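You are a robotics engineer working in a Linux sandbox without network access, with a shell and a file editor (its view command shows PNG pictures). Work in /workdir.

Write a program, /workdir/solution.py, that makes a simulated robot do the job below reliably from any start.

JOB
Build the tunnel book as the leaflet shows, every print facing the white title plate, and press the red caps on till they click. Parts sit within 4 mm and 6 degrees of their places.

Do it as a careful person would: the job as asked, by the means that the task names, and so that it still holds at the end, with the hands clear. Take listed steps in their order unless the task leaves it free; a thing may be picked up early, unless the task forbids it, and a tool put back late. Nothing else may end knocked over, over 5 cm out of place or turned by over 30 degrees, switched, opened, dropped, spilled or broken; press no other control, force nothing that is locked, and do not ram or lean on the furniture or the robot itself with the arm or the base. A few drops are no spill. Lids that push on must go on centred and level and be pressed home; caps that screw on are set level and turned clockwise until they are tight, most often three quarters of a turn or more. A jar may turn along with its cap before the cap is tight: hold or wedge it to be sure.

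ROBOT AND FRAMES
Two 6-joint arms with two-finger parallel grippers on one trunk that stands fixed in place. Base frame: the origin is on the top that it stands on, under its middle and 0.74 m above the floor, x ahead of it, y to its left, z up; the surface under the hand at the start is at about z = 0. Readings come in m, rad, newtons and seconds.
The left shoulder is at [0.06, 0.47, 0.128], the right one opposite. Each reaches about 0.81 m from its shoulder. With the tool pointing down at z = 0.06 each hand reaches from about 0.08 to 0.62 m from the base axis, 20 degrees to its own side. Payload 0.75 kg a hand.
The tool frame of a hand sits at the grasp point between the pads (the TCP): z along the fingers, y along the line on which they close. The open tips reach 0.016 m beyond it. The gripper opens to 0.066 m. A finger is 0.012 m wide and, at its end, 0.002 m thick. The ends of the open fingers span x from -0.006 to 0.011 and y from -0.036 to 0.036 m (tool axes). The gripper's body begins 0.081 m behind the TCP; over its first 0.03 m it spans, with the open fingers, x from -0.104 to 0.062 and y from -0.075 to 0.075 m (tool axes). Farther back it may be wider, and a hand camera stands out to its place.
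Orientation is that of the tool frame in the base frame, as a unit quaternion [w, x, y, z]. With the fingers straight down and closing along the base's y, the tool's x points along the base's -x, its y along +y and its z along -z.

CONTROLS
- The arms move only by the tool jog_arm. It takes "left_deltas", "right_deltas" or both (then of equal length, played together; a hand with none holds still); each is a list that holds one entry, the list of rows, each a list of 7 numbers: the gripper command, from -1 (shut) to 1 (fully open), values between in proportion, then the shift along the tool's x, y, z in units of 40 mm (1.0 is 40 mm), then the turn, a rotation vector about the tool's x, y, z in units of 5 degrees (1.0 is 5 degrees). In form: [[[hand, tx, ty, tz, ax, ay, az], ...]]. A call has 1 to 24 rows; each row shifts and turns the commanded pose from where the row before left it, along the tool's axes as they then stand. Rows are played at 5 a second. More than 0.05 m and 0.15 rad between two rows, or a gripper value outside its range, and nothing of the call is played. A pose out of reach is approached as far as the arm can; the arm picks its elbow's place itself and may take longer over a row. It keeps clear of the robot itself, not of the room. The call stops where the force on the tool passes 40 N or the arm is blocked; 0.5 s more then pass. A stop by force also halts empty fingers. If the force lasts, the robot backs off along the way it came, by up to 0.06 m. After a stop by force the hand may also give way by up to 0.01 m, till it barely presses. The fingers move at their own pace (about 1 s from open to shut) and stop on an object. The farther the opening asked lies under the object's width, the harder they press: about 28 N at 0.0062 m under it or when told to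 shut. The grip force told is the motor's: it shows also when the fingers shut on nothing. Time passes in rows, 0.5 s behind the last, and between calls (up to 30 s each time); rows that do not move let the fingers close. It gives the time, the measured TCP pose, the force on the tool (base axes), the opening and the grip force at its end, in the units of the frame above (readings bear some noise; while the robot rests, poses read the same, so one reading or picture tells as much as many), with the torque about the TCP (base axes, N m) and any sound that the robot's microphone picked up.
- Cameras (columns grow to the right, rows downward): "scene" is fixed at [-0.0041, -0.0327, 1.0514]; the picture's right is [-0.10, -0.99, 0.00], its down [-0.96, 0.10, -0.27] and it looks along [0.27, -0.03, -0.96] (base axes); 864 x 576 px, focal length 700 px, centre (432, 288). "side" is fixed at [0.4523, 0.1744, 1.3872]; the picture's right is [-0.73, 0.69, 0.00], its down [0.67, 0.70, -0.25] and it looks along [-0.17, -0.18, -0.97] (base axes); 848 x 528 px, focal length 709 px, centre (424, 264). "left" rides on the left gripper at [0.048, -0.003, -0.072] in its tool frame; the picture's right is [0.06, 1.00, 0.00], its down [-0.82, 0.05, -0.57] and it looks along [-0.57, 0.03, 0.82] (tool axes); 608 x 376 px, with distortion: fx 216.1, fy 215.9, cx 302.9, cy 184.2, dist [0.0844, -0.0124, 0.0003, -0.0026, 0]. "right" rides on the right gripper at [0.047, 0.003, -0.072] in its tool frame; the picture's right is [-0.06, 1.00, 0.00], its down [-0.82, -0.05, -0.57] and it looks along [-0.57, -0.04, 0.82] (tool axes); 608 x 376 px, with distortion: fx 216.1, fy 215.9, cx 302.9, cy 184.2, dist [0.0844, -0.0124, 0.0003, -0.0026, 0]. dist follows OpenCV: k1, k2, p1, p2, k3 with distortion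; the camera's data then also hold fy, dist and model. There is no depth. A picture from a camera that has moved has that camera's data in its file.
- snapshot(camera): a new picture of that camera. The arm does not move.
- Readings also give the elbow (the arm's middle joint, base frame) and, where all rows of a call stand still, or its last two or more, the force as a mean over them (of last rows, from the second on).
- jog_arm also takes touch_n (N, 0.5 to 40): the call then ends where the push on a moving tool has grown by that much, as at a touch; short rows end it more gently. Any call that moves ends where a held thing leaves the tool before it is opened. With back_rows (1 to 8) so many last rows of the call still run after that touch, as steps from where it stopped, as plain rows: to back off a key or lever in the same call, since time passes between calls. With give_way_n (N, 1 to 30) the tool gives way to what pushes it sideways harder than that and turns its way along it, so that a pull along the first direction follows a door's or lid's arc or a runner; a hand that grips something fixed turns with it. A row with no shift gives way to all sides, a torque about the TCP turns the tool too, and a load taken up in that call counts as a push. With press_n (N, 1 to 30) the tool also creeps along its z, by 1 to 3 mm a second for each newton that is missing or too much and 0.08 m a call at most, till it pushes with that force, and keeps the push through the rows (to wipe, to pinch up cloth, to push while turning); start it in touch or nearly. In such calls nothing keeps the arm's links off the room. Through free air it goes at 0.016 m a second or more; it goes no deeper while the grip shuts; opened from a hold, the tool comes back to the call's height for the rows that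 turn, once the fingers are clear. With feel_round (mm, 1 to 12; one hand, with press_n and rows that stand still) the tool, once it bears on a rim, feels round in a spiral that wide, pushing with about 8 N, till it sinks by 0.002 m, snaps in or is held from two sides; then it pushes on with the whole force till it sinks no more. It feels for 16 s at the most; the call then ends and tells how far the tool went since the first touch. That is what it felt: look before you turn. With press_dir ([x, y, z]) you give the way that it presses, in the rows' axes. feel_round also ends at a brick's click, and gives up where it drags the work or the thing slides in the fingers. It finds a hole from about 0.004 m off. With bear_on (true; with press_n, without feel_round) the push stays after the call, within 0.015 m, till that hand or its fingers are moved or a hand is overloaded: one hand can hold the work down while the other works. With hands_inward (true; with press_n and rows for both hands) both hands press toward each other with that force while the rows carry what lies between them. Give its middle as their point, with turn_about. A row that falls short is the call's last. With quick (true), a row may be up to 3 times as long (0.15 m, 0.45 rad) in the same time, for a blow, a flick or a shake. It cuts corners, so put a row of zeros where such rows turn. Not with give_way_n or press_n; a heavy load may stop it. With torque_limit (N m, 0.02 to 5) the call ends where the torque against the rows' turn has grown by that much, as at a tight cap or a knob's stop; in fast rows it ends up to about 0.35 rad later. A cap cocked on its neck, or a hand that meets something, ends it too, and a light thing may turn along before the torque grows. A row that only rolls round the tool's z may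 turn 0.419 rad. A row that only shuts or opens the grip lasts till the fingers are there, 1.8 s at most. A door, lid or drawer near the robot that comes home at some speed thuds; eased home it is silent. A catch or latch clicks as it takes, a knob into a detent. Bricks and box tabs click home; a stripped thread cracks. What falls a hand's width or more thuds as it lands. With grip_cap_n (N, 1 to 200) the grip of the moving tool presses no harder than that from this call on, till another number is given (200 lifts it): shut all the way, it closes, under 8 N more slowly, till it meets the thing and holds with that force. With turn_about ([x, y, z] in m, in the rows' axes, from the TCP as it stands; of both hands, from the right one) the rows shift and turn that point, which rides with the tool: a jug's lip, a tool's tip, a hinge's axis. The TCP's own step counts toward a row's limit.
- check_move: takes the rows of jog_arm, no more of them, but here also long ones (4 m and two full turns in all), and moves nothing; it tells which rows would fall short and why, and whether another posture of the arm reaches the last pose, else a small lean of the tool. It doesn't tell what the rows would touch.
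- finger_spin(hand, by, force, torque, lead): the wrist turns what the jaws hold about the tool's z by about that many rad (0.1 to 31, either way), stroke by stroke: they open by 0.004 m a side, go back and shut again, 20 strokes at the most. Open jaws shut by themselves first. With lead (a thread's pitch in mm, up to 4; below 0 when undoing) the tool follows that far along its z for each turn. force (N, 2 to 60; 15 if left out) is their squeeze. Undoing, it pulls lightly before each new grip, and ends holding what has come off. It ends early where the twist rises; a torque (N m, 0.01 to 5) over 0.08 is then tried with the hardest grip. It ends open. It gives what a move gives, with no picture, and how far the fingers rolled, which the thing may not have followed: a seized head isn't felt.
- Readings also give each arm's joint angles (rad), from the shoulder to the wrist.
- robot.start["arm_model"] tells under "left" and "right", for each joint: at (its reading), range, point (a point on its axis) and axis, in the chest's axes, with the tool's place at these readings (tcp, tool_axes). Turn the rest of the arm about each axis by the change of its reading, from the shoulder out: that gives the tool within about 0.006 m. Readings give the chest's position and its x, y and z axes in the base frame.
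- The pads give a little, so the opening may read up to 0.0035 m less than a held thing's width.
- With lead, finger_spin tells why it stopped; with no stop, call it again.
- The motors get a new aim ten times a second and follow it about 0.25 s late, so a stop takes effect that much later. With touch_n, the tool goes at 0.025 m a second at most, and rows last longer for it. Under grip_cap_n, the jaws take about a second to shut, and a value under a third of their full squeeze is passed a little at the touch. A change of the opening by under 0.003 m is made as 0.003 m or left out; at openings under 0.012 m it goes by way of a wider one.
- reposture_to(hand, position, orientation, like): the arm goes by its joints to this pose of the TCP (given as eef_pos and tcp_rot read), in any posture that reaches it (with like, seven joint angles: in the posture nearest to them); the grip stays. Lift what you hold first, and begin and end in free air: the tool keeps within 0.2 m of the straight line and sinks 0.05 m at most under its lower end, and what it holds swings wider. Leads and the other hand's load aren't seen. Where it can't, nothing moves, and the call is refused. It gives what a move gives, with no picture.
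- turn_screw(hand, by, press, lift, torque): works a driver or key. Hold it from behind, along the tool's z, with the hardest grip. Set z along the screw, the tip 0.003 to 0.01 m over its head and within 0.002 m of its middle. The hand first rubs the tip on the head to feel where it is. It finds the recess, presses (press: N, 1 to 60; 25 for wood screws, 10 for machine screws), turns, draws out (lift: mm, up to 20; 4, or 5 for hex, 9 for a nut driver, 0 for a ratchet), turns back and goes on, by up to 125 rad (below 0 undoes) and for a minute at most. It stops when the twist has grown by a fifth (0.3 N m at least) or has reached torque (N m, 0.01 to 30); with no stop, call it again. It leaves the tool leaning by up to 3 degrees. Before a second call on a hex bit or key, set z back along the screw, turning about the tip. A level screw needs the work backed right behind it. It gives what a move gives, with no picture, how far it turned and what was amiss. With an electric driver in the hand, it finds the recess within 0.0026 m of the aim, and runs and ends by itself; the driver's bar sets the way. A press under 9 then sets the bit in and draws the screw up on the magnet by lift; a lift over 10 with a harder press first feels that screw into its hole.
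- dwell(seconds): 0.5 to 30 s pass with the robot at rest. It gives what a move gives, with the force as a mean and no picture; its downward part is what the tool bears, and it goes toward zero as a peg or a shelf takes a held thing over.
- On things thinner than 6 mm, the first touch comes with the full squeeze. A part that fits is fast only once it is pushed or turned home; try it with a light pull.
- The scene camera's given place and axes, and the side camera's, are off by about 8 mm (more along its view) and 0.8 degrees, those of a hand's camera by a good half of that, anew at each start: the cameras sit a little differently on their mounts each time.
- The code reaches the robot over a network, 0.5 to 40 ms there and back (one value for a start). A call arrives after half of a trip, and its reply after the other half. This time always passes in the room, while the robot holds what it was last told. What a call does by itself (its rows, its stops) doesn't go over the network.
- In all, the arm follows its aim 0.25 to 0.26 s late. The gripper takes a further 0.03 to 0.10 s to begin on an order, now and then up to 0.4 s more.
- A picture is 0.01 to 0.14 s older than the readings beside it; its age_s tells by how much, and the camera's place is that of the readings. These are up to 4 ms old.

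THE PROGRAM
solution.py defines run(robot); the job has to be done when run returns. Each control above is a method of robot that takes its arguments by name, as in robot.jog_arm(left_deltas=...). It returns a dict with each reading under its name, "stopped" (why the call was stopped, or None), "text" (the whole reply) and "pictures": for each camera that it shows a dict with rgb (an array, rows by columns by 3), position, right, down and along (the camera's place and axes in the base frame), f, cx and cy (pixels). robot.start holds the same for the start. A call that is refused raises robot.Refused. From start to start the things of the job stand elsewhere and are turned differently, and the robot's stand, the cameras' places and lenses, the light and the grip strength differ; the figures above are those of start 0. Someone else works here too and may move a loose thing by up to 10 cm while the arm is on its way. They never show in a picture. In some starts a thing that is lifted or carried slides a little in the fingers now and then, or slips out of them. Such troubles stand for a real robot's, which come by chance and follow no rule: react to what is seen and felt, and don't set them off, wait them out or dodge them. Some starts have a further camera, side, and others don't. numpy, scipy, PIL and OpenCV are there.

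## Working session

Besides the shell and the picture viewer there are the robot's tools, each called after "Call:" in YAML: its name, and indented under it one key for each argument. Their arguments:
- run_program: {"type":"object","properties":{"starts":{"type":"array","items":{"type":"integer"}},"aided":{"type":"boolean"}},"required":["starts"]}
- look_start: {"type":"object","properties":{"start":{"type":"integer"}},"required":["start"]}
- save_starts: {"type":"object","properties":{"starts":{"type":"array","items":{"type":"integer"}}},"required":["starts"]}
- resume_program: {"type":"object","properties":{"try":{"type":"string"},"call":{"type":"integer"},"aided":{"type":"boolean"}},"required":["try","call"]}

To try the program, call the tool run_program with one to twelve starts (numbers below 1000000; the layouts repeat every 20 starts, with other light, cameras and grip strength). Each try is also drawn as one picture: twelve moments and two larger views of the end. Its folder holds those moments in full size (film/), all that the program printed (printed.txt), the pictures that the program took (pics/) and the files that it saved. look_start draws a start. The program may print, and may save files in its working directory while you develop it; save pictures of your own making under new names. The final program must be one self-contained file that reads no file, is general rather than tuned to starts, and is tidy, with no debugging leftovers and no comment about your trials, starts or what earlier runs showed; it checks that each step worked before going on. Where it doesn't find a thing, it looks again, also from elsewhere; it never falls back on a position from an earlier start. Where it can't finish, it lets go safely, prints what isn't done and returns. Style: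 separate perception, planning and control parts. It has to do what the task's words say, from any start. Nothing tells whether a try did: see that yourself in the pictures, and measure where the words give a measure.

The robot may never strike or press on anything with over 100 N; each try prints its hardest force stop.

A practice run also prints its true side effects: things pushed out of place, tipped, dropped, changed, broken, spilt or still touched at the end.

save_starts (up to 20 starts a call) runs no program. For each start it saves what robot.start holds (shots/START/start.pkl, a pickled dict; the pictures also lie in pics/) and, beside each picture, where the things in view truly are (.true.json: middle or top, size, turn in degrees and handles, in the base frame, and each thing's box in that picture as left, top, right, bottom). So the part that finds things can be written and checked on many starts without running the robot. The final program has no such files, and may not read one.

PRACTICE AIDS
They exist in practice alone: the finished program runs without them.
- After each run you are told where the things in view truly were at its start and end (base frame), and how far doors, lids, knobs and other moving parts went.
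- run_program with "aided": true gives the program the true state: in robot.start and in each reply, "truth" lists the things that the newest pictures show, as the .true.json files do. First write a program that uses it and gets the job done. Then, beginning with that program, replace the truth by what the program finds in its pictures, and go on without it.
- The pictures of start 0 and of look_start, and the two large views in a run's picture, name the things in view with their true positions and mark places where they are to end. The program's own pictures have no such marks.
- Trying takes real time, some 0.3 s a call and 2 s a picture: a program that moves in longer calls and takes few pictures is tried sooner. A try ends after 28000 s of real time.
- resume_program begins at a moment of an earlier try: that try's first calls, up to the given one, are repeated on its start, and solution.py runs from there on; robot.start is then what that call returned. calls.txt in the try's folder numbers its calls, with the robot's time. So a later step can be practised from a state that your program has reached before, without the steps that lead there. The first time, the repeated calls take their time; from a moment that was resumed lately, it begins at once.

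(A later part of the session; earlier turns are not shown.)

```bash
cd /workdir; cat src/b_vision.py
```

```text
# ======================================================================================
# Perception: pictures, outlines, and the fit of one to the other
# ======================================================================================

WARMTH, BLUE, RED, REDNESS, ANY = range(5)
Outline = namedtuple("Outline", "points tangents sides channels")
Outline.__doc__ = "Points on edges, with the side on which the named colour channel is higher."
Box = namedtuple("Box", "pose half")


def join(outlines):
    return Outline(*(np.concatenate(field) for field in zip(*outlines)))


def placed(outline, pose):
    return Outline(pose(outline.points), outline.tangents @ pose.R.T, outline.sides @ pose.R.T,
                   outline.channels)


def line(a, b, count, side, channel):
    a, b = np.array(a, float), np.array(b, float)
    points = a + np.outer((np.arange(count) + 0.5) / count, b - a)
    return Outline(points, np.tile(unit(b - a), (count, 1)), np.tile(side, (count, 1)).astype(float),
                   np.full(count, channel))


def arc(centre, radius, count, outward, channel, middle=0.0, span=2 * np.pi):
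    angles = middle + span * ((np.arange(count) + 0.5) / count - 0.5)
    spokes = np.c_[np.cos(angles), np.sin(angles), np.zeros(count)]
    return Outline(centre + radius * spokes, np.cross(Z, spokes), outward * spokes, np.full(count, channel))


def rectangle_sides(low, high):
    """The ends and the outward normal of each side of a rectangle."""
    (x0, y0), (x1, y1) = low[:2], high[:2]
    return [((x0, y0), (x0, y1), -X), ((x1, y0), (x1, y1), X),
            ((x0, y0), (x1, y0), -Y), ((x0, y1), (x1, y1), Y)]


def block_outline(block, eye, spacing, channel):
    """The silhouette of a low block against what it stands on."""
    lines = []
    for a, b, normal in rectangle_sides(*block):
        z = block[0][2] if (eye[:2] - a) @ normal[:2] > 0 else block[1][2]
        count = max(4, int(np.linalg.norm(np.subtract(b, a)) / spacing))
        lines.append(line((*a, z), (*b, z), count, -normal, channel))
    return join(lines)


def cylinder_sides(radius, z0, z1, eye, count, channel):
    """The two silhouette lines of a cylinder about the z axis."""
    bearing = np.arctan2(eye[1], eye[0])
    spread = np.arccos(min(1.0, radius / max(np.hypot(eye[0], eye[1]), 1e-9)))
    spokes = [np.array([np.cos(a), np.sin(a), 0]) for a in (bearing - spread, bearing + spread)]
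    return join([line(radius * s + Z * z0, radius * s + Z * z1, count, -s, channel) for s in spokes])


def silhouette(solid, eye, count, channel):
    """The outline of a convex solid, given by points on it."""
    middle = solid.mean(0)
    ahead = unit(middle - eye)
    right = unit(np.cross(ahead, np.eye(3)[np.abs(ahead).argmin()]))
    rays = solid - eye
    flat = rays @ np.c_[right, np.cross(ahead, right)] / (rays @ ahead)[:, None]
    ring = cv2.convexHull(flat.astype(np.float32), returnPoints=False)[:, 0]
    ring = np.r_[ring, ring[0]]
    lengths = np.r_[0, np.cumsum(np.linalg.norm(np.diff(flat[ring], axis=0), axis=1))]
    marks = (np.arange(count) + 0.5) / count * lengths[-1]
    k = np.searchsorted(lengths, marks) - 1
    a, b = solid[ring[k]], solid[ring[k + 1]]
    points = a + (b - a) * ((marks - lengths[k]) / np.diff(lengths)[k])[:, None]
    return Outline(points, unit(b - a), middle - points, np.full(count, channel))


def revolved(profile):
    """Points on a solid of revolution about the z axis, given by radii and heights."""
    return np.concatenate([arc(Z * height, radius, 40, 1, ANY).points for radius, height in profile])


def corners(low, high):
    return np.stack(np.meshgrid(*zip(low, high), indexing="ij"), -1).reshape(-1, 3)


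def box_between(low, high):
    return Box(Pose(np.add(low, high) / 2), np.subtract(high, low) / 2)


def moved(pose, box):
    return Box(pose @ box.pose, box.half)


def hidden(eye, points, boxes):
    """Which points lie behind a box. A box doesn't hide what lies on or in itself."""
    result = np.zeros(len(points), bool)
    for pose, half in boxes:
        origin, ends = (eye - pose.p) @ pose.R, (points - pose.p) @ pose.R
        rays = np.where(np.abs(ends - origin) < 1e-9, 1e-9, ends - origin)
        t0, t1 = (-half - origin) / rays, (half - origin) / rays
        enter, leave = np.minimum(t0, t1).max(1), np.maximum(t0, t1).min(1)
        result |= (enter < leave) & (enter > 0) & (enter < 1) & (np.abs(ends) > half + 0.002).any(1)
    return result


class View:
    """A picture with the pose of its camera."""

    def __init__(self, picture, pose):
        self.pose = pose
        self.rgb = np.asarray(picture["rgb"])
        self.focal = np.array([picture["f"], picture.get("fy", picture["f"])])
        self.centre = np.array([picture["cx"], picture["cy"]])
        self.lens = np.array(picture.get("dist", np.zeros(5)), float)
        self.smooth = cv2.GaussianBlur(self.rgb.astype(np.float32), (0, 0), 0.8)
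        self.clear = np.zeros(self.rgb.shape[:2], np.uint8)
        self.clear[4:-4, 4:-4] = 1

    def project(self, points):
        local = (np.asarray(points, float) - self.pose.p) @ self.pose.R
        depth = np.maximum(local[..., 2], 1e-3)
        x, y = local[..., 0] / depth, local[..., 1] / depth
        k1, k2, p1, p2, k3 = self.lens
        r2 = np.minimum(x * x + y * y, 4.0)
        gain = 1 + r2 * (k1 + r2 * (k2 + r2 * k3))
        bent = np.stack([x * gain + 2 * p1 * x * y + p2 * (r2 + 2 * x * x),
                         y * gain + p1 * (r2 + 2 * y * y) + 2 * p2 * x * y], -1)
        return bent * self.focal + self.centre

    def rays(self, pixels):
        pixels = np.asarray(pixels, float)
        matrix = np.array([[self.focal[0], 0, self.centre[0]], [0, self.focal[1], self.centre[1]], [0, 0, 1]])
        flat = cv2.undistortPointsIter(pixels.reshape(-1, 1, 2), matrix, self.lens, None, None, (3, 30, 1e-6))
        flat = flat.reshape(pixels.shape)
        return unit(np.concatenate([flat, np.ones(flat.shape[:-1] + (1,))], -1) @ self.pose.R.T)

    def on_level(self, pixels, z):
        rays = self.rays(pixels)
        return self.pose.p + rays * ((z - self.pose.p[2]) / np.minimum(rays[..., 2], -1e-3))[..., None]

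    @staticmethod
    def sample(image, pixels, interpolation=cv2.INTER_LINEAR):
        """The image's values at an array of pixels of any shape."""
        count = pixels.size // 2
        grid = np.resize(np.clip(pixels, -100, 2000).astype(np.float32), (count // 256 + 1, 256, 2))
        values = cv2.remap(image, grid, None, interpolation).reshape(-1, *image.shape[2:])
        return values[:count].reshape(pixels.shape[:-1] + image.shape[2:])

    def colours(self, points):
        return self.sample(self.smooth, self.project(points))

    def sees(self, points, boxes=()):
        inside = self.sample(self.clear, self.project(points), cv2.INTER_NEAREST) > 0
        ahead = (points - self.pose.p) @ self.pose.R[:, 2] > 0.02
        return inside & ahead & ~hidden(self.pose.p, points, boxes)

    def blank_out(self, solid, margin):
        """Leave out the part of the picture that a convex set of points covers."""
        hull = cv2.convexHull(np.clip(self.project(solid), -3000, 3000).astype(np.int32))
        cv2.fillConvexPoly(self.clear, hull, 0)
        cv2.polylines(self.clear, [hull], True, 0, 2 * margin)

    def normals(self, outline):
        """Where an outline's points fall in the picture, and the normals to their high side."""
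        pixels = self.project(outline.points)
        along = unit(self.project(outline.points + 1e-4 * outline.tangents) - pixels)
        normals = along[..., ::-1] * (-1, 1)
        side = ((self.project(outline.points + 1e-4 * outline.sides) - pixels) * normals).sum(-1)
        return pixels, normals * np.where(side < 0, -1, 1)[..., None]

    @staticmethod
    def strength(change, channels):
        """How well a change of colour across an edge suits the edge's channel."""
        red, green, blue = np.moveaxis(change, -1, 0)
        contrast = np.sqrt((red ** 2 + green ** 2 + blue ** 2) / 3 + (red - blue) ** 2 + (red - green) ** 2)
        return np.choose(channels, [red - blue, blue, red, red - green, contrast])

    def support(self, outline, shifts, rotations, width):
        """How well the picture bears out an outline at each of many poses, from -1 to 1."""
        points, tangents, sides = (np.einsum("nij,pj->npi", rotations, field) for field in outline[:3])
        pixels, normals = self.normals(Outline(points + shifts[:, None], tangents, sides, None))
        change = self.sample(self.smooth, pixels + width * normals) - self.sample(self.smooth, pixels - width * normals)
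        strength = self.strength(change, outline.channels)
        return (strength / (np.abs(strength) + 25) * self.sample(self.clear, pixels, cv2.INTER_NEAREST)).mean(1)

    def edge_profiles(self, outline, reach):
        """The strength of the expected edge across each outline point, at half-pixel steps."""
        pixels, normals = self.normals(outline)
        offsets = np.arange(-reach - 1, reach + 1.01, 0.5)
        across = pixels[:, None] + offsets[None, :, None] * normals[:, None]
        along = np.c_[-normals[:, 1], normals[:, 0]][:, None]
        colours = np.mean([self.sample(self.smooth, across + s * along, cv2.INTER_CUBIC) for s in (-0.8, 0, 0.8)], 0)
        return pixels, normals, offsets[1:-1], self.strength(colours[:, 2:] - colours[:, :-2], outline.channels[:, None])

    def match(self, outline, reach, boxes=()):
        """The outline points that have an edge within reach: points, edge pixels, normals, number tried."""
        shown = self.sees(outline.points, boxes)
        outline = Outline(*(field[shown] for field in outline))
        if not shown.any():
            return outline.points, np.zeros((0, 2)), np.zeros((0, 2)), 0
        pixels, normals, offsets, strength = self.edge_profiles(outline, reach)
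        before, here, after = strength[:, :-2], strength[:, 1:-1], strength[:, 2:]
        peaks = np.where((here >= before) & (here > after), here, 0)
        rows = np.arange(len(peaks))
        best = np.argmax(peaks * np.exp(-0.5 * (offsets[1:-1] / reach) ** 2), 1)
        a, b, c = before[rows, best], here[rows, best], after[rows, best]
        shift = offsets[1:-1][best] + 0.25 * (a - c) / np.minimum(a - 2 * b + c, -1e-6)
        found = peaks[rows, best] > 3.0
        return outline.points[found], (pixels + shift[:, None] * normals)[found], normals[found], len(rows)

    def misfit(self, points, edges, normals, pivot):
        """How far the edges lie from the points (px), and how a nudge of the points moves them."""
        pixels = self.project(points)
        slope = np.stack([((self.project(points + 1e-5 * axis) - pixels) * normals).sum(1) / 1e-5
                          for axis in np.eye(3)], 1)
        return ((edges - pixels) * normals).sum(1), np.c_[slope, np.cross(points - pivot, slope)]


Fit = namedtuple("Fit", "pose information agreeing tried")
EDGE_NOISE = 0.6


def edge_equations(misses, slopes, reach):
    weights = 1 / (1 + (misses / (0.22 * reach)) ** 2) / EDGE_NOISE ** 2
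    return slopes.T @ (slopes * weights[:, None]), slopes.T @ (weights * misses)


def fit_camera(view, outline_from, boxes, prior, reaches):
    """Move a view's camera so that a known outline lies on the picture's edges."""
    start = view.pose
    for reach in reaches:
        points, edges, normals, tried = view.match(outline_from(view.pose.p), reach, boxes)
        for _ in range(3):
            misses, slopes = view.misfit(points, edges, normals, view.pose.p)
            information, pull = edge_equations(misses, -slopes, reach)
            view.pose = view.pose.nudged(np.linalg.solve(information + prior, pull + prior @ view.pose.step_to(start)))
    return Fit(view.pose, information, int((np.abs(misses) < 0.8).sum()), tried)


def fit_thing(views, outline_from, start, boxes, prior, reaches, pivot=None):
    """Move a thing so that its outline lies on the edges of one or more pictures.

    The prior tells how far the thing may shift and turn about the pivot, a point of the kit frame.
    """
    first = pose = Pose(start.p if pivot is None else pivot)
    thing = first.inverse() @ start
    for reach in reaches:
        matches = [view.match(placed(outline_from((pose @ thing).inverse()(view.pose.p)), pose @ thing), reach, boxes)
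                   for view in views]
        own = [pose.inverse()(match[0]) for match in matches]
        for _ in range(3):
            terms = [view.misfit(pose(points), match[1], match[2], pose.p)
                     for view, points, match in zip(views, own, matches)]
            misses, slopes = (np.concatenate(field) for field in zip(*terms))
            information, pull = edge_equations(misses, slopes, reach)
            pose = pose.nudged(np.linalg.solve(information + prior, pull + prior @ pose.step_to(first)))
    return Fit(pose @ thing, information, int((np.abs(misses) < 0.8).sum()), sum(match[3] for match in matches))


def search_thing(views, outline_from, start, frame, ranges, count=3, width=1.5):
    """The best of many poses of a thing: shifted along and turned about a frame's axes by the six ranges."""
    steps = np.stack(np.meshgrid(*ranges, indexing="ij"), -1).reshape(-1, 6)
    turns = Rotation.from_rotvec(steps[:, 3:] @ frame.R.T).as_matrix()
    shifts, rotations = frame.p + steps[:, :3] @ frame.R.T + turns @ (start.p - frame.p), turns @ start.R
    scores = np.zeros(len(steps))
    for view in views:
        outline = outline_from(start.inverse()(view.pose.p))
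        for part in np.array_split(np.arange(len(steps)), len(steps) // 2000 + 1):
            scores[part] += view.support(outline, shifts[part], rotations[part], width)
    return [Pose(shifts[k], rotations[k]) for k in np.argsort(-scores)[:count]]


def spread(reach, step):
    count = int(round(reach / step))
    return np.arange(-count, count + 1) * step


def trust(shifts, turns, axes=np.eye(3)):
    """The information matrix of a pose known to within these shifts and turns along the given axes."""
    frame = np.kron(np.eye(2), axes)
    return frame @ np.diag(1 / np.r_[np.broadcast_to(shifts, 3), np.broadcast_to(turns, 3)] ** 2) @ frame.T


# --------------------------------------------------------------------------------------
# The kit's fixtures, and the calibration of an arm against them
# --------------------------------------------------------------------------------------

def fixture_outline(eye, slots=(), holes=HOLES):
    """The edges of base, holder, rack and board as seen from a place, with the empty slots and holes."""
    parts = [block_outline(HOLDER, eye, 0.015, WARMTH), block_outline(RACK, eye, 0.015, WARMTH)]
    parts += [arc(np.r_[hole, BASE_Z], HOLE_RADIUS, 14, 1, WARMTH) for hole in holes]
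    parts += [line((*a, BASE_Z), (*b, BASE_Z), 5, -normal, BLUE) for a, b, normal in rectangle_sides(*PLATE)]
    parts += [line((*a, FLOOR_Z), (*b, FLOOR_Z), 30, normal, ANY) for a, b, normal in rectangle_sides(*BOARD)]
    for rim, top in zip(rectangle_sides(*FENCE), rectangle_sides(*BASE)):
        slopes = [((a - eye[:2]) @ normal[:2]) / (eye[2] - z) for (a, _, normal), z in ((rim, FENCE[1][2]), (top, BASE_Z))]
        (a, b, normal), z = (rim, FLOOR_Z) if slopes[0] < 0 else (rim, FENCE[1][2]) if slopes[0] > slopes[1] else (top, BASE_Z)
        parts.append(line((*a, z), (*b, z), 14, -normal, WARMTH))
    for x in slots:
        for s in (-1, 1):
            lip = np.array([x + s * SLOT_HALF[0], 0, BASE_Z - SLOT_CHAMFER])
            parts.append(line(lip - 0.052 * Y, lip + 0.052 * Y, 8, s * X, WARMTH))
    return join(parts)


def search_kit(view):
    """Where the kit stands in the frame of a view that looks down on it, to a few millimetres."""
    cell, size = 0.003, 360
    axis = (np.arange(size) - size // 2) * cell
    middle = view.on_level(view.centre, 0.033)
    grid = np.stack(np.broadcast_arrays(middle[0] + axis[:, None], middle[1] + axis[None], 0.033), -1)
    pixels = view.project(grid)
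    colours = view.sample(view.smooth, pixels)
    shown = cv2.erode(view.sample(view.clear, pixels, cv2.INTER_NEAREST), np.ones((5, 5), np.uint8))
    warmth = cv2.GaussianBlur((colours[..., 0] - colours[..., 2]) / (colours.sum(-1) + 60), (0, 0), 1.3)
    slope = np.stack(np.gradient(warmth), -1) * shown[..., None]
    slope = (slope / (np.linalg.norm(slope, axis=-1, keepdims=True) + 0.012)).astype(np.float32)
    outline = join([block_outline(block, Z, 0.004, WARMTH) for block in (FENCE, HOLDER, RACK)]
                   + [arc(np.r_[hole, 0], HOLE_RADIUS, 14, 1, WARMTH) for hole in HOLES])
    half, best = 120, (-1.0, None)
    for yaw in np.radians(np.arange(-24, 24.1, 2)):
        for scale in (0.95, 1.0, 1.05):
            turned = placed(outline, Pose(R=turn(Z * yaw)))
            cells = np.round(turned.points[:, :2] * scale / cell).astype(int) + half
            stencil = np.zeros((2 * half + 1, 2 * half + 1, 2), np.float32)
            stencil[cells[:, 0], cells[:, 1]] = turned.sides[:, :2]
            score = cv2.matchTemplate(slope, stencil, cv2.TM_CCORR)
            i, j = np.unravel_index(score.argmax(), score.shape)
            if score[i, j] > best[0]:
                best = score[i, j], Pose(grid[i + half, j + half] * (1, 1, 0), turn(Z * yaw))
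    return best[1]


class Calibration:
    """Where an arm's tool and camera truly are in the kit frame, given its motors' readings.

    The unknowns are the kit's place and turn, the joints' offsets, the sag of shoulder and
    elbow, and the error of the camera's mount.
    """

    KIT, OFFSETS, SAG, MOUNT = slice(0, 6), slice(6, 12), slice(12, 14), slice(14, 20)
    SPREAD = np.r_[0.04, 0.04, 0.002, 0.002, 0.002, 0.05, 0.001, [0.03] * 5, 0.004, 0.004, [0.006] * 3, [0.008] * 3]
    UNMODELLED = np.diag(np.r_[[0.0003] * 3, [0.0015] * 3] ** 2)

    def __init__(self, chain, mount):
        self.chain, self.mount = chain, mount
        self.restart(Pose())

    def restart(self, kit):
        self.expected = np.zeros(20)
        self.expected[self.KIT] = Pose().step_to(kit)
        self.expected[self.SAG] = -0.002, 0.010
        self.values = self.expected.copy()
        self.covariance = np.diag(self.SPREAD ** 2)
        self.sightings = []

    def bend(self, q, values):
        """How far the links stand from the motors' angles."""
        bend = values[self.OFFSETS].copy()
        bend[1:3] += values[self.SAG] * (np.sin(q[1] + 0.2), np.sin(q[1] + q[2]))
        return bend

    def kit(self):
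        return Pose().nudged(self.values[self.KIT])

    def tool(self, q, values=None):
        values = self.values if values is None else values
        return Pose().nudged(values[self.KIT]).inverse() @ self.chain.pose(q + self.bend(q, values))

    def camera(self, q, values=None):
        values = self.values if values is None else values
        return self.tool(q, values) @ self.mount.nudged(values[self.MOUNT])

    def solve(self, tool, seed=None):
        """The motor angles that truly bring the tool to a pose, or None."""
        target = self.kit() @ tool
        seed = self.chain.usual_posture(target) if seed is None else seed
        links = self.chain.solve(target, seed + self.bend(seed, self.values))
        if links is None:
            return None
        q = links - self.bend(links - self.bend(links, self.values), self.values)
        return q if self.chain.allows(q) else None

    def slopes(self, q):
        camera = self.camera(q)
        return np.stack([camera.step_to(self.camera(q, self.values + 1e-4 * e)) / 1e-4 for e in np.eye(20)], 1)

    def camera_doubt(self, q):
        """The covariance of the camera's predicted pose."""
        slopes = self.slopes(q)
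        return slopes @ self.covariance @ slopes.T + self.UNMODELLED

    def add(self, q, fit):
        """Take in a camera pose that was measured against the kit."""
        doubt = np.linalg.inv(fit.information + trust(0.05, 0.2)) + self.UNMODELLED
        self.sightings.append((q, fit.pose, np.linalg.inv(doubt), self.slopes(q)))
        if len(self.sightings) < 8:
            self.sightings = [(q, pose, weight, self.slopes(q)) for q, pose, weight, _ in self.sightings]
        for _ in range(2):
            information = np.diag(1 / self.SPREAD ** 2)
            pull = information @ (self.expected - self.values)
            for q, pose, weight, slopes in self.sightings:
                miss = self.camera(q).step_to(pose)
                weight = weight / (1 + miss @ weight @ miss / 25) if len(self.sightings) > 4 else weight
                information += slopes.T @ weight @ slopes
                pull += slopes.T @ weight @ miss
            self.covariance = np.linalg.inv(information)
            self.values = self.values + self.covariance @ pull
```

```bash
cd /workdir; cat src/c_parts.py
```

```text
# --------------------------------------------------------------------------------------
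# The parts' outlines, each in its own frame
# --------------------------------------------------------------------------------------

PIN = revolved([(PIN_RADIUS, PILLAR_HEIGHT), (PIN_RADIUS, PIN_TOP - 0.003), (PIN_TIP_RADIUS, PIN_TOP)])
CAP = revolved([(CAP_RADIUS, 0)] + [(CAP_RADIUS * np.cos(a), CAP_WALL + (CAP_HEIGHT - CAP_WALL) * np.sin(a))
                                    for a in np.radians([0, 20, 40, 60, 80])])


def card_outline(eye):
    parts = [silhouette(corners(*BLOCKS["card"]), eye, 70, ANY)]
    if abs(eye[0]) < 0.01:
        ends = [np.array([0, s * CARD_HALF[1], CARD_HEIGHT]) for s in (-1, 1)]
        parts += [line(end - 0.0005 * X, end + 0.0005 * X, 3, Y, ANY) for end in ends]
    return join(parts)


def pillar_outline(eye):
    bearing, distance = np.arctan2(eye[1], eye[0]), np.hypot(eye[0], eye[1])
    parts = [arc(Z * PILLAR_HEIGHT, PILLAR_RADIUS, 24, -1, ANY, bearing, 1.5 * np.pi), silhouette(PIN, eye, 24, WARMTH)]
    if distance > 1.2 * PILLAR_RADIUS:
        parts += [cylinder_sides(PILLAR_RADIUS, 0, PILLAR_HEIGHT, eye, 20, ANY),
                  arc(np.zeros(3), PILLAR_RADIUS, 12, -1, BLUE, bearing, 2 * np.arccos(PILLAR_RADIUS / distance))]
    return join(parts)


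def pin_outline(eye):
    """The part of a pin that stands above the rail."""
    return silhouette(np.maximum(PIN, (-1, -1, PILLAR_HEIGHT + RAIL_HEIGHT - 0.002)), eye, 30, WARMTH)


def rail_outline(eye):
    holes = [arc(np.array([s * RAIL_HOLE_X, 0, RAIL_HEIGHT]), RAIL_HOLE_RADIUS, 12, 1, ANY) for s in (-1, 1)]
    ends = [np.array([s * RAIL_HALF[0], 0, RAIL_HEIGHT * (s * eye[0] < RAIL_HALF[0])]) for s in (-1, 1)]
    return join([silhouette(corners(*BLOCKS["rail"]), eye, 70, ANY)] + holes
                + [line(end - 0.013 * Y, end + 0.013 * Y, 6, X, ANY) for end in ends])


def cap_outline(eye):
    parts = [silhouette(CAP, eye, 48, REDNESS)]
    if unit(eye)[2] < -0.35:
        parts.append(arc(np.zeros(3), CAP_BORE, 16, 1, RED))
    return join(parts)


def base_outline(eye, slots, holes):
    parts = [arc(np.r_[hole, BASE_Z], HOLE_RADIUS, 20, 1, WARMTH) for hole in holes]
    parts += [line((*a, BASE_Z), (*b, BASE_Z), 5, -normal, BLUE) for a, b, normal in rectangle_sides(*PLATE)]
    for x in slots:
        for s in (-1, 1):
            lip = np.array([x + s * SLOT_HALF[0], 0, BASE_Z - SLOT_CHAMFER])
            parts.append(line(lip - 0.052 * Y, lip + 0.052 * Y, 8, s * X, WARMTH))
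    return join(parts)


OUTLINES = {"card": card_outline, "pillar": pillar_outline, "rail": rail_outline, "cap": cap_outline}


# --------------------------------------------------------------------------------------
# Finding the parts
# --------------------------------------------------------------------------------------

def merit(fit):
    return fit.agreeing - 0.4 * fit.tried


def convincing(fit, share=0.6):
    return fit.agreeing >= max(15, share * fit.tried)


def board_grey(view, boxes):
    """The colour of the grey board in a view, which tells the light and the camera's cast."""
    axes = np.linspace(BOARD[0][:2], BOARD[1][:2], 60)[1:-1].T
    points = np.stack(np.meshgrid(*axes, FLOOR_Z), -1).reshape(-1, 3)
    points = points[view.sees(points, boxes) & (gaps(points, boxes) > 0.004)]
    return np.median(view.colours(points), 0) if len(points) > 30 else np.full(3, view.smooth.mean())


def gaps(points, boxes):
    return np.min([(np.abs((points - pose.p) @ pose.R) - half).max(-1) for pose, half in boxes], 0)


def read_prints(view, boxes):
    """For each print, the rack's slot that holds it, and how far the worst colour is from its print."""
    patch = np.array([(-CARD_HALF[0], s * y, z) for s in (-1, 1)
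                      for y in np.linspace(0.030, 0.048, 4) for z in np.linspace(0.085, 0.096, 4)])
    seen = np.array([np.median(view.colours(patch + (x, RACK_Y, FLOOR_Z)), 0) for x in RACK_X])
    ratios = np.log(np.maximum(seen, 1))[None] - np.log(board_grey(view, boxes) * list(PRINTS.values()))[:, None]
    ratios -= np.log(np.maximum(seen, 1)).mean() - np.log(board_grey(view, boxes) * list(PRINTS.values())).mean()
    distances = np.linalg.norm(ratios - 0.7 * ratios.mean(-1, keepdims=True), axis=-1)
    prints, slots = linear_sum_assignment(distances ** 2)
    return slots, distances[prints, slots].max()


class Floor:
    """What some views show on board and table, seen from above: how red and how brown each spot is."""

    CELL = 0.002
    LOW, HIGH = np.array([-0.34, -0.56]), np.array([0.30, 0.42])

    def __init__(self, views, boxes):
        axes = [np.arange(a, b, self.CELL) for a, b in zip(self.LOW, self.HIGH)]
        self.grid = np.stack(np.meshgrid(*axes, 0.0, indexing="ij"), -1)[:, :, 0]
        self.grid[..., 2] = floor_under(self.grid) + 0.008
        points = self.grid.reshape(-1, 3)
        free = np.flatnonzero(gaps(points, boxes) > 0.002)
        sums = np.zeros((len(points), 3))
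        for view in views:
            cells = free[view.sees(points[free])]
            cells = cells[~hidden(view.pose.p, points[cells], boxes)]
            grey = board_grey(view, boxes)
            red, green, blue = (view.colours(points[cells]) * grey.mean() / grey).T
            tint, warmth = np.array([red + blue - 2 * green, red - green]) / (red + green + blue + 30)
            weight = unit(view.pose.p - points[cells])[:, 2] ** 4 / (view.pose.p[2] - points[cells, 2])
            sums[cells] += weight[:, None] * np.c_[np.ones(len(cells)), tint > 0.22, (tint > 0) & (tint < 0.22) & (warmth > 0.03)]
        weights, red, brown = np.moveaxis(sums.reshape(self.grid.shape).astype(np.float32), -1, 0)
        self.seen = (weights > 0.2).astype(np.float32)
        self.red, self.brown = (self.seen * field / np.maximum(weights, 1e-6) for field in (red, brown))

    def caps(self):
        """The middles of the red spots of a cap's size."""
        disc = cv2.getStructuringElement(cv2.MORPH_ELLIPSE, (9, 9)).astype(np.float32)
        cover = cv2.GaussianBlur(cv2.filter2D(self.red, -1, disc / disc.sum()), (0, 0), 1)
        found = []
        while cover.max() > 0.4 and len(found) < 8:
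            i, j = np.unravel_index(cover.argmax(), cover.shape)
            found.append(self.grid[i, j].copy())
            cv2.circle(cover, (int(j), int(i)), 8, 0, -1)
        return found

    def rails(self):
        """The poses of the brown bars of a rail's size, as if lying flat."""
        axis = np.arange(-50, 51) * self.CELL
        yaws = np.radians(np.arange(0, 180, 4))
        brown, found = self.brown.copy(), []
        while len(found) < 2:
            best = (0.45, None)
            for yaw in yaws:
                local = np.abs(np.stack(np.meshgrid(axis, axis, 0, indexing="ij"), -1)[:, :, 0] @ turn(Z * yaw))[..., :2]
                inside, around = ((local < np.add(RAIL_HALF, margin)).all(-1) for margin in (0, 0.008))
                stencil = (inside - 0.4 * (around & ~inside)) / inside.sum()
                score = cv2.filter2D(brown, -1, stencil.astype(np.float32), borderType=cv2.BORDER_CONSTANT)
                i, j = np.unravel_index(score.argmax(), score.shape)
                if score[i, j] > best[0]:
                    best = score[i, j], Pose(self.grid[i, j] - 0.008 * Z, turn(Z * yaw))
            if best[1] is None:
                break
            found.append(best[1])
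            brown[(np.abs((self.grid - best[1].p) @ best[1].R)[..., :2] < np.add(RAIL_HALF, 0.002)).all(-1)] = 0
        return found


def rail_rests(flat):
    """The ways a rail may rest at a place: flat, or tipped over an edge of the board."""
    rests = [Pose((*flat.p[:2], z), flat.R) for z in (0, FLOOR_Z) if z in floor_under(flat(0.3 * corners(*BLOCKS["rail"])))]
    for (a, _, normal) in rectangle_sides(*BOARD):
        hinge = Pose((*a, FLOOR_Z))
        level = Pose((*flat.p[:2], FLOOR_Z), flat.R)
        beyond = (level(corners(*BLOCKS["rail"])) - hinge.p) @ normal
        if beyond.mean() > -0.008 and beyond.min() < 0.005:
            for scale in (0.8, 1.0, 1.25):
                tip = np.arcsin(min(0.7, scale * FLOOR_Z / beyond.max()))
                rests.append(Pose(hinge.p, turn(np.cross(Z, normal) * tip)) @ hinge.inverse() @ level)
    return rests


def see_rail(view, flat, boxes):
    """The pose of a loose rail in a close view, given roughly where it lies."""
    fits = []
    for rest in rail_rests(flat):
        ranges = (spread(0.008, 0.002), spread(0.008, 0.002), 0, 0, 0, spread(0.1, 0.02))
        prior = trust((0.005, 0.005, 0.002), (0.06, 0.02, 0.1), rest.R)
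        for start in search_thing([view], rail_outline, rest, rest, ranges, 2, 2.5):
            fits.append(fit_thing([view], rail_outline, start, boxes, prior, (5, 3, 2, 1.5)))
    return max(fits, key=merit)


def cap_resting(middle, axis):
    """The pose of a cap with its middle above a place and its dome along an axis; its y axis is level."""
    across = unit(np.cross(Z, axis)) if abs(axis[2]) < 0.9 else Y
    height = floor_under(middle) + (CAP_RADIUS if abs(axis[2]) < 0.9 else CAP_HEIGHT / 2)
    return Pose(np.r_[middle[:2], height] - axis * CAP_HEIGHT / 2, np.c_[np.cross(across, axis), across, axis])


def see_cap(view, middle, boxes):
    """The pose of a loose cap in a close view from above: upright, upside down or on its side."""
    fits = []
    for axis in [Z, -Z] + [heading(azimuth) for azimuth in range(0, 360, 30)]:
        rest = cap_resting(middle, axis)
        frame = Pose(rest(Z * CAP_HEIGHT / 2))
        start, = search_thing([view], cap_outline, rest, frame, [spread(0.004, 0.001)] * 2 + [0] * 4, 1, 2.5)
        prior = trust((0.003, 0.003, 0.0007), (0.01, 0.01, 0.3 if axis[2] == 0 else 0.01))
        fits.append(fit_thing([view], cap_outline, start, boxes, prior, (4, 3, 2, 1.5), start(Z * CAP_HEIGHT / 2)))
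    return max(fits, key=merit)


def see_again(view, kind, pose, boxes):
    """The pose of a loose part that ought to lie within a few millimetres of where it was seen."""
    ranges = [spread(0.004, 0.001)] * 2 + [0] * 4
    prior = trust((0.003, 0.003, 0.001), (0.01, 0.01, 0.02))
    starts = [pose] + search_thing([view], OUTLINES[kind], pose, Pose(pose.p), ranges, 2)
    return max((fit_thing([view], OUTLINES[kind], start, boxes, prior, (4, 3, 2, 1.5)) for start in starts), key=merit)


def squared(held):
    """A pose in the hand, set midway between the pads and parallel to them."""
    across = held.R[:, np.abs(held.R[1]).argmax()]
    return Pose(held.p * (1, 0, 1), turn(np.cross(across * np.sign(across[1]), Y)) @ held.R)


def see_in_hand(views, tool, kind, held, boxes):
    """Where a gripped part is: it may have slid along the pads and turned between them."""
    outline_from, held = OUTLINES[kind], squared(held)
    pinch = Pose(tool(Z * 0.008), tool.R)
    prior = trust((0.003, 0.0006, 0.003), (0.006, 0.1, 0.006), tool.R)
    fits = [fit_thing(views, outline_from, tool @ held, boxes, prior, (4, 3, 2, 1.5), pinch.p)]
    for scale in (1, 3):
        if convincing(max(fits, key=merit), 0.85 if scale == 1 else 0.65):
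            break
        ranges = (spread(0.005 * scale, 0.001), 0, spread(0.004 * scale, 0.002), 0, spread(0.1 * scale, 0.02), 0)
        fits += [fit_thing(views, outline_from, start, boxes, prior, (4, 3, 2, 1.5), pinch.p)
                 for start in search_thing(views, outline_from, tool @ held, pinch, ranges)]
    return max(fits, key=merit)


def see_base(view, slots, holes, boxes):
    """Where the base, which has some play in its fence, stands in a view."""
    prior = trust((0.0012, 0.0012, 0.0004), (0.002, 0.002, 0.006))
    fit = fit_thing([view], lambda eye: base_outline(eye, slots, holes), Pose(), boxes, prior, (4, 3, 2, 1.5))
    return fit.pose if convincing(fit) else Pose()


def see_standing(view, part, outline_from, boxes):
    """Where a part stands in a slot or hole, in which it may lean a little."""
    foot = Pose(part.p + 0.009 * Z)
    prior = trust((0.001, 0.001, 0.002), (0.02, 0.02, 0.01))
    ranges = (0, 0, 0, spread(0.05, 0.007), spread(0.05, 0.007), 0)
    return max((fit_thing([view], outline_from, start, boxes, prior, (3, 2, 1.5), foot.p)
                for start in search_thing([view], outline_from, part, foot, ranges, 2)), key=merit)
```

```bash
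cd /workdir; cat src/d_plan.py
```

```text
# ======================================================================================
# Planning: the hand's shape, what stands in its way, and paths between poses
# ======================================================================================

OPEN, TIP = 0.066, 0.016
HAND_BLOCKS = [((-0.030, -0.075, -0.105), (0.030, 0.075, -0.075)), ((-0.030, -0.030, -0.230), (0.030, 0.030, -0.105)),
               ((0.030, -0.014, -0.095), (0.062, 0.014, -0.062)), ((-0.108, -0.024, -0.137), (-0.030, 0.024, -0.096))]
FINGER_SECTIONS = [(TIP, 0.006, 0.002), (-0.05, 0.028, 0.020), (-0.075, 0.020, 0.025)]
LINK_RADIUS = 0.035
TABLE = ((-1.0, -1.0, -0.1), (1.0, 1.0, 0.0))
LEAFLET = moved(Pose((0.21, 0, 0), turn(0.5 * Y)), box_between((0, -0.22, 0), (0.15, 0.22, 0.33)))
TRUNK = [((-0.052, -0.052, 0), (0.052, 0.052, 0.05)), ((-0.05, -0.042, 0), (0.042, 0.042, 0.11)),
         ((-0.15, -0.03, 0), (0.03, 0.03, 1.1))]


def lattice(low, high, spacing):
    """Points on the faces of a block."""
    axes = [np.linspace(a, b, int(np.ceil((b - a) / spacing)) + 1) for a, b in zip(low, high)]
    points = np.stack(np.meshgrid(*axes, indexing="ij"), -1).reshape(-1, 3)
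    return points[((points == low) | (points == high)).any(1)]


def finger_points():
    """Points on the finger of the +y side, when shut."""
    depths, widths, thicknesses = np.array(FINGER_SECTIONS[::-1]).T
    return np.array([(x * np.interp(z, depths, widths), y * np.interp(z, depths, thicknesses), z)
                     for z in np.arange(TIP, depths[0], -0.006) for x in (-1, -0.5, 0, 0.5, 1) for y in (0, 1)])


FINGER, HAND = finger_points(), np.concatenate([lattice(*block, 0.013) for block in HAND_BLOCKS])


def fingers(opening):
    return [(FINGER + Y * opening / 2) * (1, side, 1) for side in (-1, 1)]


def hand_points(opening):
    return np.concatenate(fingers(opening) + [HAND])


def link_boxes(calibration, q):
    """The upper arm and the forearm."""
    joints = calibration.kit().inverse()(calibration.chain.frames(q)[1][[1, 2, 4]])
    boxes = []
    for a, b in zip(joints, joints[1:]):
        along = unit(b - a)
        across = unit(np.cross(Z, along))
        half = np.array([np.linalg.norm(b - a) / 2, 0, 0]) + LINK_RADIUS
        boxes.append(Box(Pose((a + b) / 2, np.c_[along, across, np.cross(along, across)]), half))
    return boxes


def arm_boxes(calibration, q):
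    blocks = HAND_BLOCKS + [((-0.028, -0.055, -0.075), (0.028, 0.055, TIP))]
    return link_boxes(calibration, q) + [moved(calibration.tool(q), box_between(*block)) for block in blocks]


def gap(points, boxes, limit=0.05):
    """The least distance from any of the points to any of the boxes, up to a limit."""
    least = limit
    for pose, half in boxes:
        beyond = np.abs((points - pose.p) @ pose.R) - half
        farthest = np.maximum(np.maximum(beyond[:, 0], beyond[:, 1]), beyond[:, 2])
        near = farthest < least
        if near.any():
            least = min(least, (np.linalg.norm(np.maximum(beyond[near], 0), axis=1) + np.minimum(farthest[near], 0)).min())
    return least


def joint_line(q0, q1, pace=0.08):
    count = int(np.abs((q1 - q0) / (1, 1, 1, 1.6, 1.6, 1.6)).max() / pace) + 1
    return [q0 + (q1 - q0) * k / count for k in range(1, count + 1)]


def tool_line(calibration, q, goal, pace=0.025):
    """Joint angles along a straight move of the tool, or None."""
    start = calibration.tool(q)
    step = start.step_to(goal)
    count = int(max(np.linalg.norm(step[:3]), 0.25 * np.linalg.norm(step[3:])) / pace) + 1
    path = []
    for k in range(1, count + 1):
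        before, q = q, calibration.solve(start.nudged(step * k / count), q)
        if q is None or np.abs(q - before).max() > 1:
            return None
        path.append(q)
    return path


class Part:
    """A piece of the kit, and where it was last seen."""

    def __init__(self, kind, pose, name=None):
        self.kind, self.pose, self.name = kind, pose, name or kind
        self.built = False

    def box(self):
        return moved(self.pose, box_between(*BLOCKS[self.kind]))

    def middle(self):
        return self.box().pose.p

    def points(self):
        return lattice(*BLOCKS[self.kind], 0.01)


class World:
    """What stands where, as boxes in the kit frame."""

    def __init__(self, arms):
        self.arms = arms
        self.parts = [Part("card", Pose((x, RACK_Y, FLOOR_Z))) for x in RACK_X]
        self.parts += [Part("pillar", Pose((x, HOLDER_Y, FLOOR_Z))) for x in HOLDER_X]

    def other(self, arm):
        return self.arms[arm is self.arms[0]]

    def of_kind(self, kind, built):
        return [part for part in self.parts if part.kind == kind and part.built == built]

    def standing(self, arm, *without):
        """The fixtures, the trunk and the parts that no hand holds."""
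        absent = without + tuple(arm.load for arm in self.arms)
        base_top = box_between((*BASE[0][:2], BASE_Z - 0.0002), BASE[1])
        return ([box_between(*block) for block in (FENCE, BASE, HOLDER, RACK)] + [base_top, LEAFLET]
                + [moved(arm.calibration.kit().inverse(), box_between(*block)) for block in TRUNK]
                + [part.box() for part in self.parts if part not in absent])

    def around(self, arm, *without):
        """All that may be in the way of an arm or its camera, but for board and table."""
        other = self.other(arm)
        return self.standing(arm, *without) + arm_boxes(other.calibration, other.q)

    def empty(self, kind, places):
        """Those slots (x) or holes (x, y) of the base in which no part stands."""
        taken = [part.pose.p for part in self.of_kind(kind, True)]
        return [place for place in places if all(np.abs(p[:np.size(place)] - place).max() > 0.01 for p in taken)]


FLOORS = [box_between(*block) for block in (TABLE, BOARD)]
SUNK_FLOORS = [moved(Pose(-0.004 * Z), box) for box in FLOORS]
FINISHED_BOOK = box_between((-0.086, -0.084, 0), (0.086, 0.084, CAP_Z + CAP_HEIGHT))


class Room:
    """The free room of one arm with what it carries, among a set of obstacles."""

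    LINK = lattice((-1, -1, -1), (1, 1, 1), 0.7)

    def __init__(self, calibration, points, obstacles):
        self.calibration, self.points, self.obstacles = calibration, points, obstacles + FLOORS

    def clearance(self, q):
        forearm = link_boxes(self.calibration, q)[1]
        return gap(np.r_[self.calibration.tool(q)(self.points), forearm.pose(self.LINK * forearm.half)], self.obstacles)

    def free(self, a, b, least):
        """Whether the straight way of the joints between two postures keeps its distance."""
        return all(self.clearance(q) >= least for q in joint_line(a, b, 0.035))

    def raised(self, q, lift):
        """A path up by so much, drawn in towards the shoulder if the arm's reach needs it."""
        tool = self.calibration.tool(q)
        inward = unit((self.calibration.kit().inverse()(self.calibration.chain.points[0]) - tool.p) * (1, 1, 0))
        for back in (0, 0.4, 0.8):
            path = tool_line(self.calibration, q, tool.shifted(lift * (Z + back * inward))) if lift else [q]
            if path:
                return path
        return None

    def over_the_top(self, start, goal, least):
        """The lowest way up, across and down, as three legs; or None."""
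        heights = [self.calibration.tool(q).p[2] for q in (start, goal)]
        for level in (0, 0.08, 0.13, 0.18, 0.23, 0.28, 0.34):
            up, down = (self.raised(q, max(0, level - height)) for q, height in zip((start, goal), heights))
            if up and down and min(map(self.clearance, up + down)) >= 0.6 * least:
                if self.free(up[-1], down[-1], min(0.02, 0.9 * self.clearance(up[-1]), 0.9 * self.clearance(down[-1]))
                             if level else 0.02) and min(self.clearance(up[-1]), self.clearance(down[-1])) > 0.012:
                    return [up, joint_line(up[-1], down[-1]), down[-2::-1] + [goal]]
        return None

    def detour(self, start, goal, least):
        """A way by random postures, grown from both ends until they meet; or None."""
        chance = np.random.default_rng(0)
        trees = [[[start]], [[goal]]]
        for count in range(400):
            tree, far = trees[count % 2], trees[1 - count % 2]
            route = tree[chance.integers(len(tree))]
            q = route[-1] + chance.normal(size=6) * chance.choice((0.05, 0.15, 0.3))
            if not (self.calibration.chain.allows(q) and self.clearance(q) > 1.5 * least and self.free(route[-1], q, least)):
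                continue
            tree.append(route + [q])
            nearest = min(far, key=lambda other: np.abs(other[-1] - q).sum())
            if self.free(q, nearest[-1], least):
                stops = (tree[-1] + nearest[::-1])[::1 - 2 * (count % 2)]
                legs = []
                while len(stops) > 1:
                    k = max(k for k in range(1, len(stops)) if k == 1 or self.free(stops[0], stops[k], least))
                    legs.append(joint_line(stops[0], stops[k], 0.04))
                    stops = stops[k:]
                return legs
        return None

    def path(self, start, goal):
        """Joint angles from one posture to another that keep their distance, with a halt at each corner; or None."""
        least = min(0.012, self.clearance(start) - 0.001, self.clearance(goal) - 0.001)
        legs = self.over_the_top(start, goal, least) or self.detour(start, goal, least)
        return legs and [q for leg in legs for q in leg + leg[-1:] * (len(leg) > 1)]


def ease(arm, tool, opening, obstacles, rise=0.04):
    """How comfortably an arm holds its tool at a pose and rises from it: 1 at best, 0 where it can't."""
    if tool.R[2, 2] > -0.68:
        return 0.0
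    q = arm.calibration.solve(tool)
    top = q if q is None else arm.calibration.solve(tool.shifted(rise * Z), q)
    if top is None or abs(top[5] - q[5]) > 1:
        return 0.0
    tips = tool(np.concatenate(fingers(opening)))
    if gap(tips, FLOORS) < 0.0005:
        return 0.0
    tips = np.concatenate([tips + lift * rise * Z for lift in (0, 0.5, 1)])
    body = Room(arm.calibration, HAND, obstacles)
    return max(0.0, min(1.0, gap(tips, obstacles + SUNK_FLOORS) / 0.0055, min(body.clearance(q), body.clearance(top)) / 0.016,
                        (top[2] - 0.2) / 0.35, (3.1 - abs(q[5])) / 0.25))


def viewpoints(arm, target, distance, azimuths, obstacles):
    """Tool poses from which the camera looks down on a point, above the fingers in its picture; the best first."""
    found = []
    for farther, lean in [(farther, lean) for farther in (0, 0.04, 0.09) for lean in (10, 25, 40)]:
        for azimuth in azimuths:
            axes = leaning(azimuth, lean)
            sight = axes @ arm.calibration.mount.R @ unit((0, -0.47, 1))
            tool = Pose(target - (distance + farther) * sight - axes @ arm.calibration.mount.p, axes)
            if not hidden(target - (distance + farther) * sight, np.array([target]), obstacles)[0]:
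                if ease(arm, tool, OPEN, obstacles, 0) > 0.9 and gap(tool(hand_points(OPEN)), obstacles + FLOORS) > 0.012:
                    roll = abs(arm.calibration.solve(tool)[5] - arm.q[5])
                    found.append((25 * farther + lean / 15 + 0.2 * roll, tool))
        if len(found) > 3:
            break
    return [tool for _, tool in sorted(found, key=lambda entry: entry[0])]


# --------------------------------------------------------------------------------------
# Grasps, and transfers of the loose parts
# --------------------------------------------------------------------------------------

WIDTHS = {"card": 2 * CARD_HALF[0], "pillar": 2 * PILLAR_RADIUS, "rail": 2 * RAIL_HALF[1], "cap": 2 * CAP_RADIUS}
OPENINGS = {"card": 0.020, "pillar": 0.032, "rail": 0.044, "cap": 0.030}
SPINS = {"rail": [Pose(R=turn(Z * angle)) for angle in (0, np.pi)],
         "cap": [Pose(R=turn(Z * angle)) for angle in np.radians(np.arange(0, 360, 20))]}
Transfer = namedtuple("Transfer", "ease arm grasp source place")


def tip_grasp(lean, along=0.0, spare=0.002):
    """The tool's pose on a low part that it holds by its fingertips, which end just above the part's bottom."""
    axes = leaning(0, lean)
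    height = spare + 0.004 * abs(axes[2, 2]) + 0.006 * abs(axes[2, 0]) if abs(lean) < 45 else 0.008
    return Pose((along, 0, height) - axes[:, 2] * (TIP - 0.004), axes)


FITTING_GRASPS = {"rail": [tip_grasp(lean) for lean in (0, 15, 30)], "cap": [tip_grasp(lean) for lean in (0, 15, 25, 35)]}
CARRYING_GRASPS = {"rail": [tip_grasp(lean, along, spare) for spare in (0.002, 0.004) for along in (0, 0.025, -0.025)
                            for lean in (0, 15, 30, -15)],
                   "cap": [tip_grasp(lean) for lean in (0, 20, 35, -20, 50, -50, 140, -140, 90, 70, 110, 180)]}


class Mover:
    """Works out how a loose part gets to its seat: at once, or by way of a place on the table in front of the board."""

    GOOD, FAIR = 0.85, 0.3

    def __init__(self, world, part):
        self.world, self.part, self.kind = world, part, part.kind
        self.known = {}

    def best(self, arm, grasp, poses, extra=()):
        """The easiest of some poses of the part for a grasp, with its ease."""
        key = (arm.side, id(grasp), len(extra), np.array([np.c_[pose.R, pose.p] for pose in poses]).tobytes())
            obstacles = self.world.standing(arm, self.part) + list(extra)
            level = [pose for pose in poses if self.kind == "rail" or abs(pose.R[2, 1]) < 0.1]
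            eases = [ease(arm, pose @ grasp, OPENINGS[self.kind], obstacles) for pose in level]
            rolls = [abs(arm.calibration.solve(pose @ grasp)[5]) if value else 0 for pose, value in zip(level, eases)]
            choice = np.argmax(np.subtract(eases, 0.01 * np.array(rolls))) if level else None
            self.known[key] = (eases[choice], level[choice]) if level else (0.0, None)

    def transfer(self, grasps, source, places, extra=()):
        """The first good transfer by either arm from a pose to one of the places, else the best that is fair."""
        fair = []
        for grasp in grasps:
            for arm in self.world.arms:
                taking, spun = self.best(arm, grasp, [source @ spin for spin in SPINS[self.kind]], extra)
                if taking >= self.FAIR:
                    giving, place = self.best(arm, grasp, places)
                    fair.append(Transfer(min(taking, giving), arm, grasp, spun, place))
                    if fair[-1].ease >= self.GOOD:
                        return fair[-1]
        return max((transfer for transfer in fair if transfer.ease >= self.FAIR), key=lambda t: t.ease, default=None)

    def direct(self, source, seat, extra=()):
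        if source.R[2, 2] < 0.995:
            return None
        return self.transfer(FITTING_GRASPS[self.kind], source, [seat @ spin for spin in SPINS[self.kind]], extra)

    def spots(self):
        """Free places for the part on the table in front of the board."""
        arm = self.world.arms[0]
        obstacles = self.world.standing(arm, self.part) + [box_between(*BOARD)]
        middle = arm.calibration.kit().inverse().p[1]
        if self.kind == "rail":
            spots = [Pose((x, middle + y, 0), turn(Z * np.pi / 2)) for y in (0.03, 0.06, 0, 0.09, -0.04, -0.08, -0.15)
                     for x in (-0.185, -0.2, -0.175)]
        else:
            spots = [Pose((x, middle + y, 0)) for y in (-0.13, -0.17, 0.15, 0.19, 0.11, -0.09, -0.05, 0.05, 0, -0.21)
                     for x in (-0.185, -0.225)]
        return [spot for spot in spots if gap(spot(self.part.points()), obstacles) > 0.017]

    def settings(self, rest):
        """Poses in which to let go of the part so that it comes to rest as given."""
        tilts = (0,) if self.kind == "rail" else np.radians((0, 10, -10))
        return [(rest @ spin @ Pose(R=turn(Y * tilt))).shifted(Z * (0.0005 + 0.01 * abs(tilt)))
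                for tilt in tilts for spin in SPINS[self.kind]]

    def relay(self, seat):
        """A transfer that brings the part nearer to a pose from which it can be fitted; or None."""
        grasps, source = CARRYING_GRASPS[self.kind], self.part.pose
        spots = [spot for spot in self.spots() if np.linalg.norm(spot.p - source.p) > 0.01 or source.R[2, 2] < 0.9]
        for least in (self.GOOD, self.FAIR):
            for spot in spots:
                there = self.transfer(grasps, source, self.settings(spot))
                onward = there and self.direct(spot, seat)
                if onward and onward.ease >= least:
                    return there
        if source.R[2, 2] > 0.9 or self.kind == "rail":
            return next(filter(None, (self.transfer(grasps, source, self.settings(spot)) for spot in spots)), None)
        for spot in spots:
            for azimuth in range(0, 360, 45):
                lying = cap_resting(spot.p, heading(azimuth))
                there = self.transfer(grasps, source, self.settings(lying))
                onward = there and self.transfer(grasps, lying, self.settings(spot))
                if onward and onward.ease >= self.GOOD:
                    return there
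        return None
```

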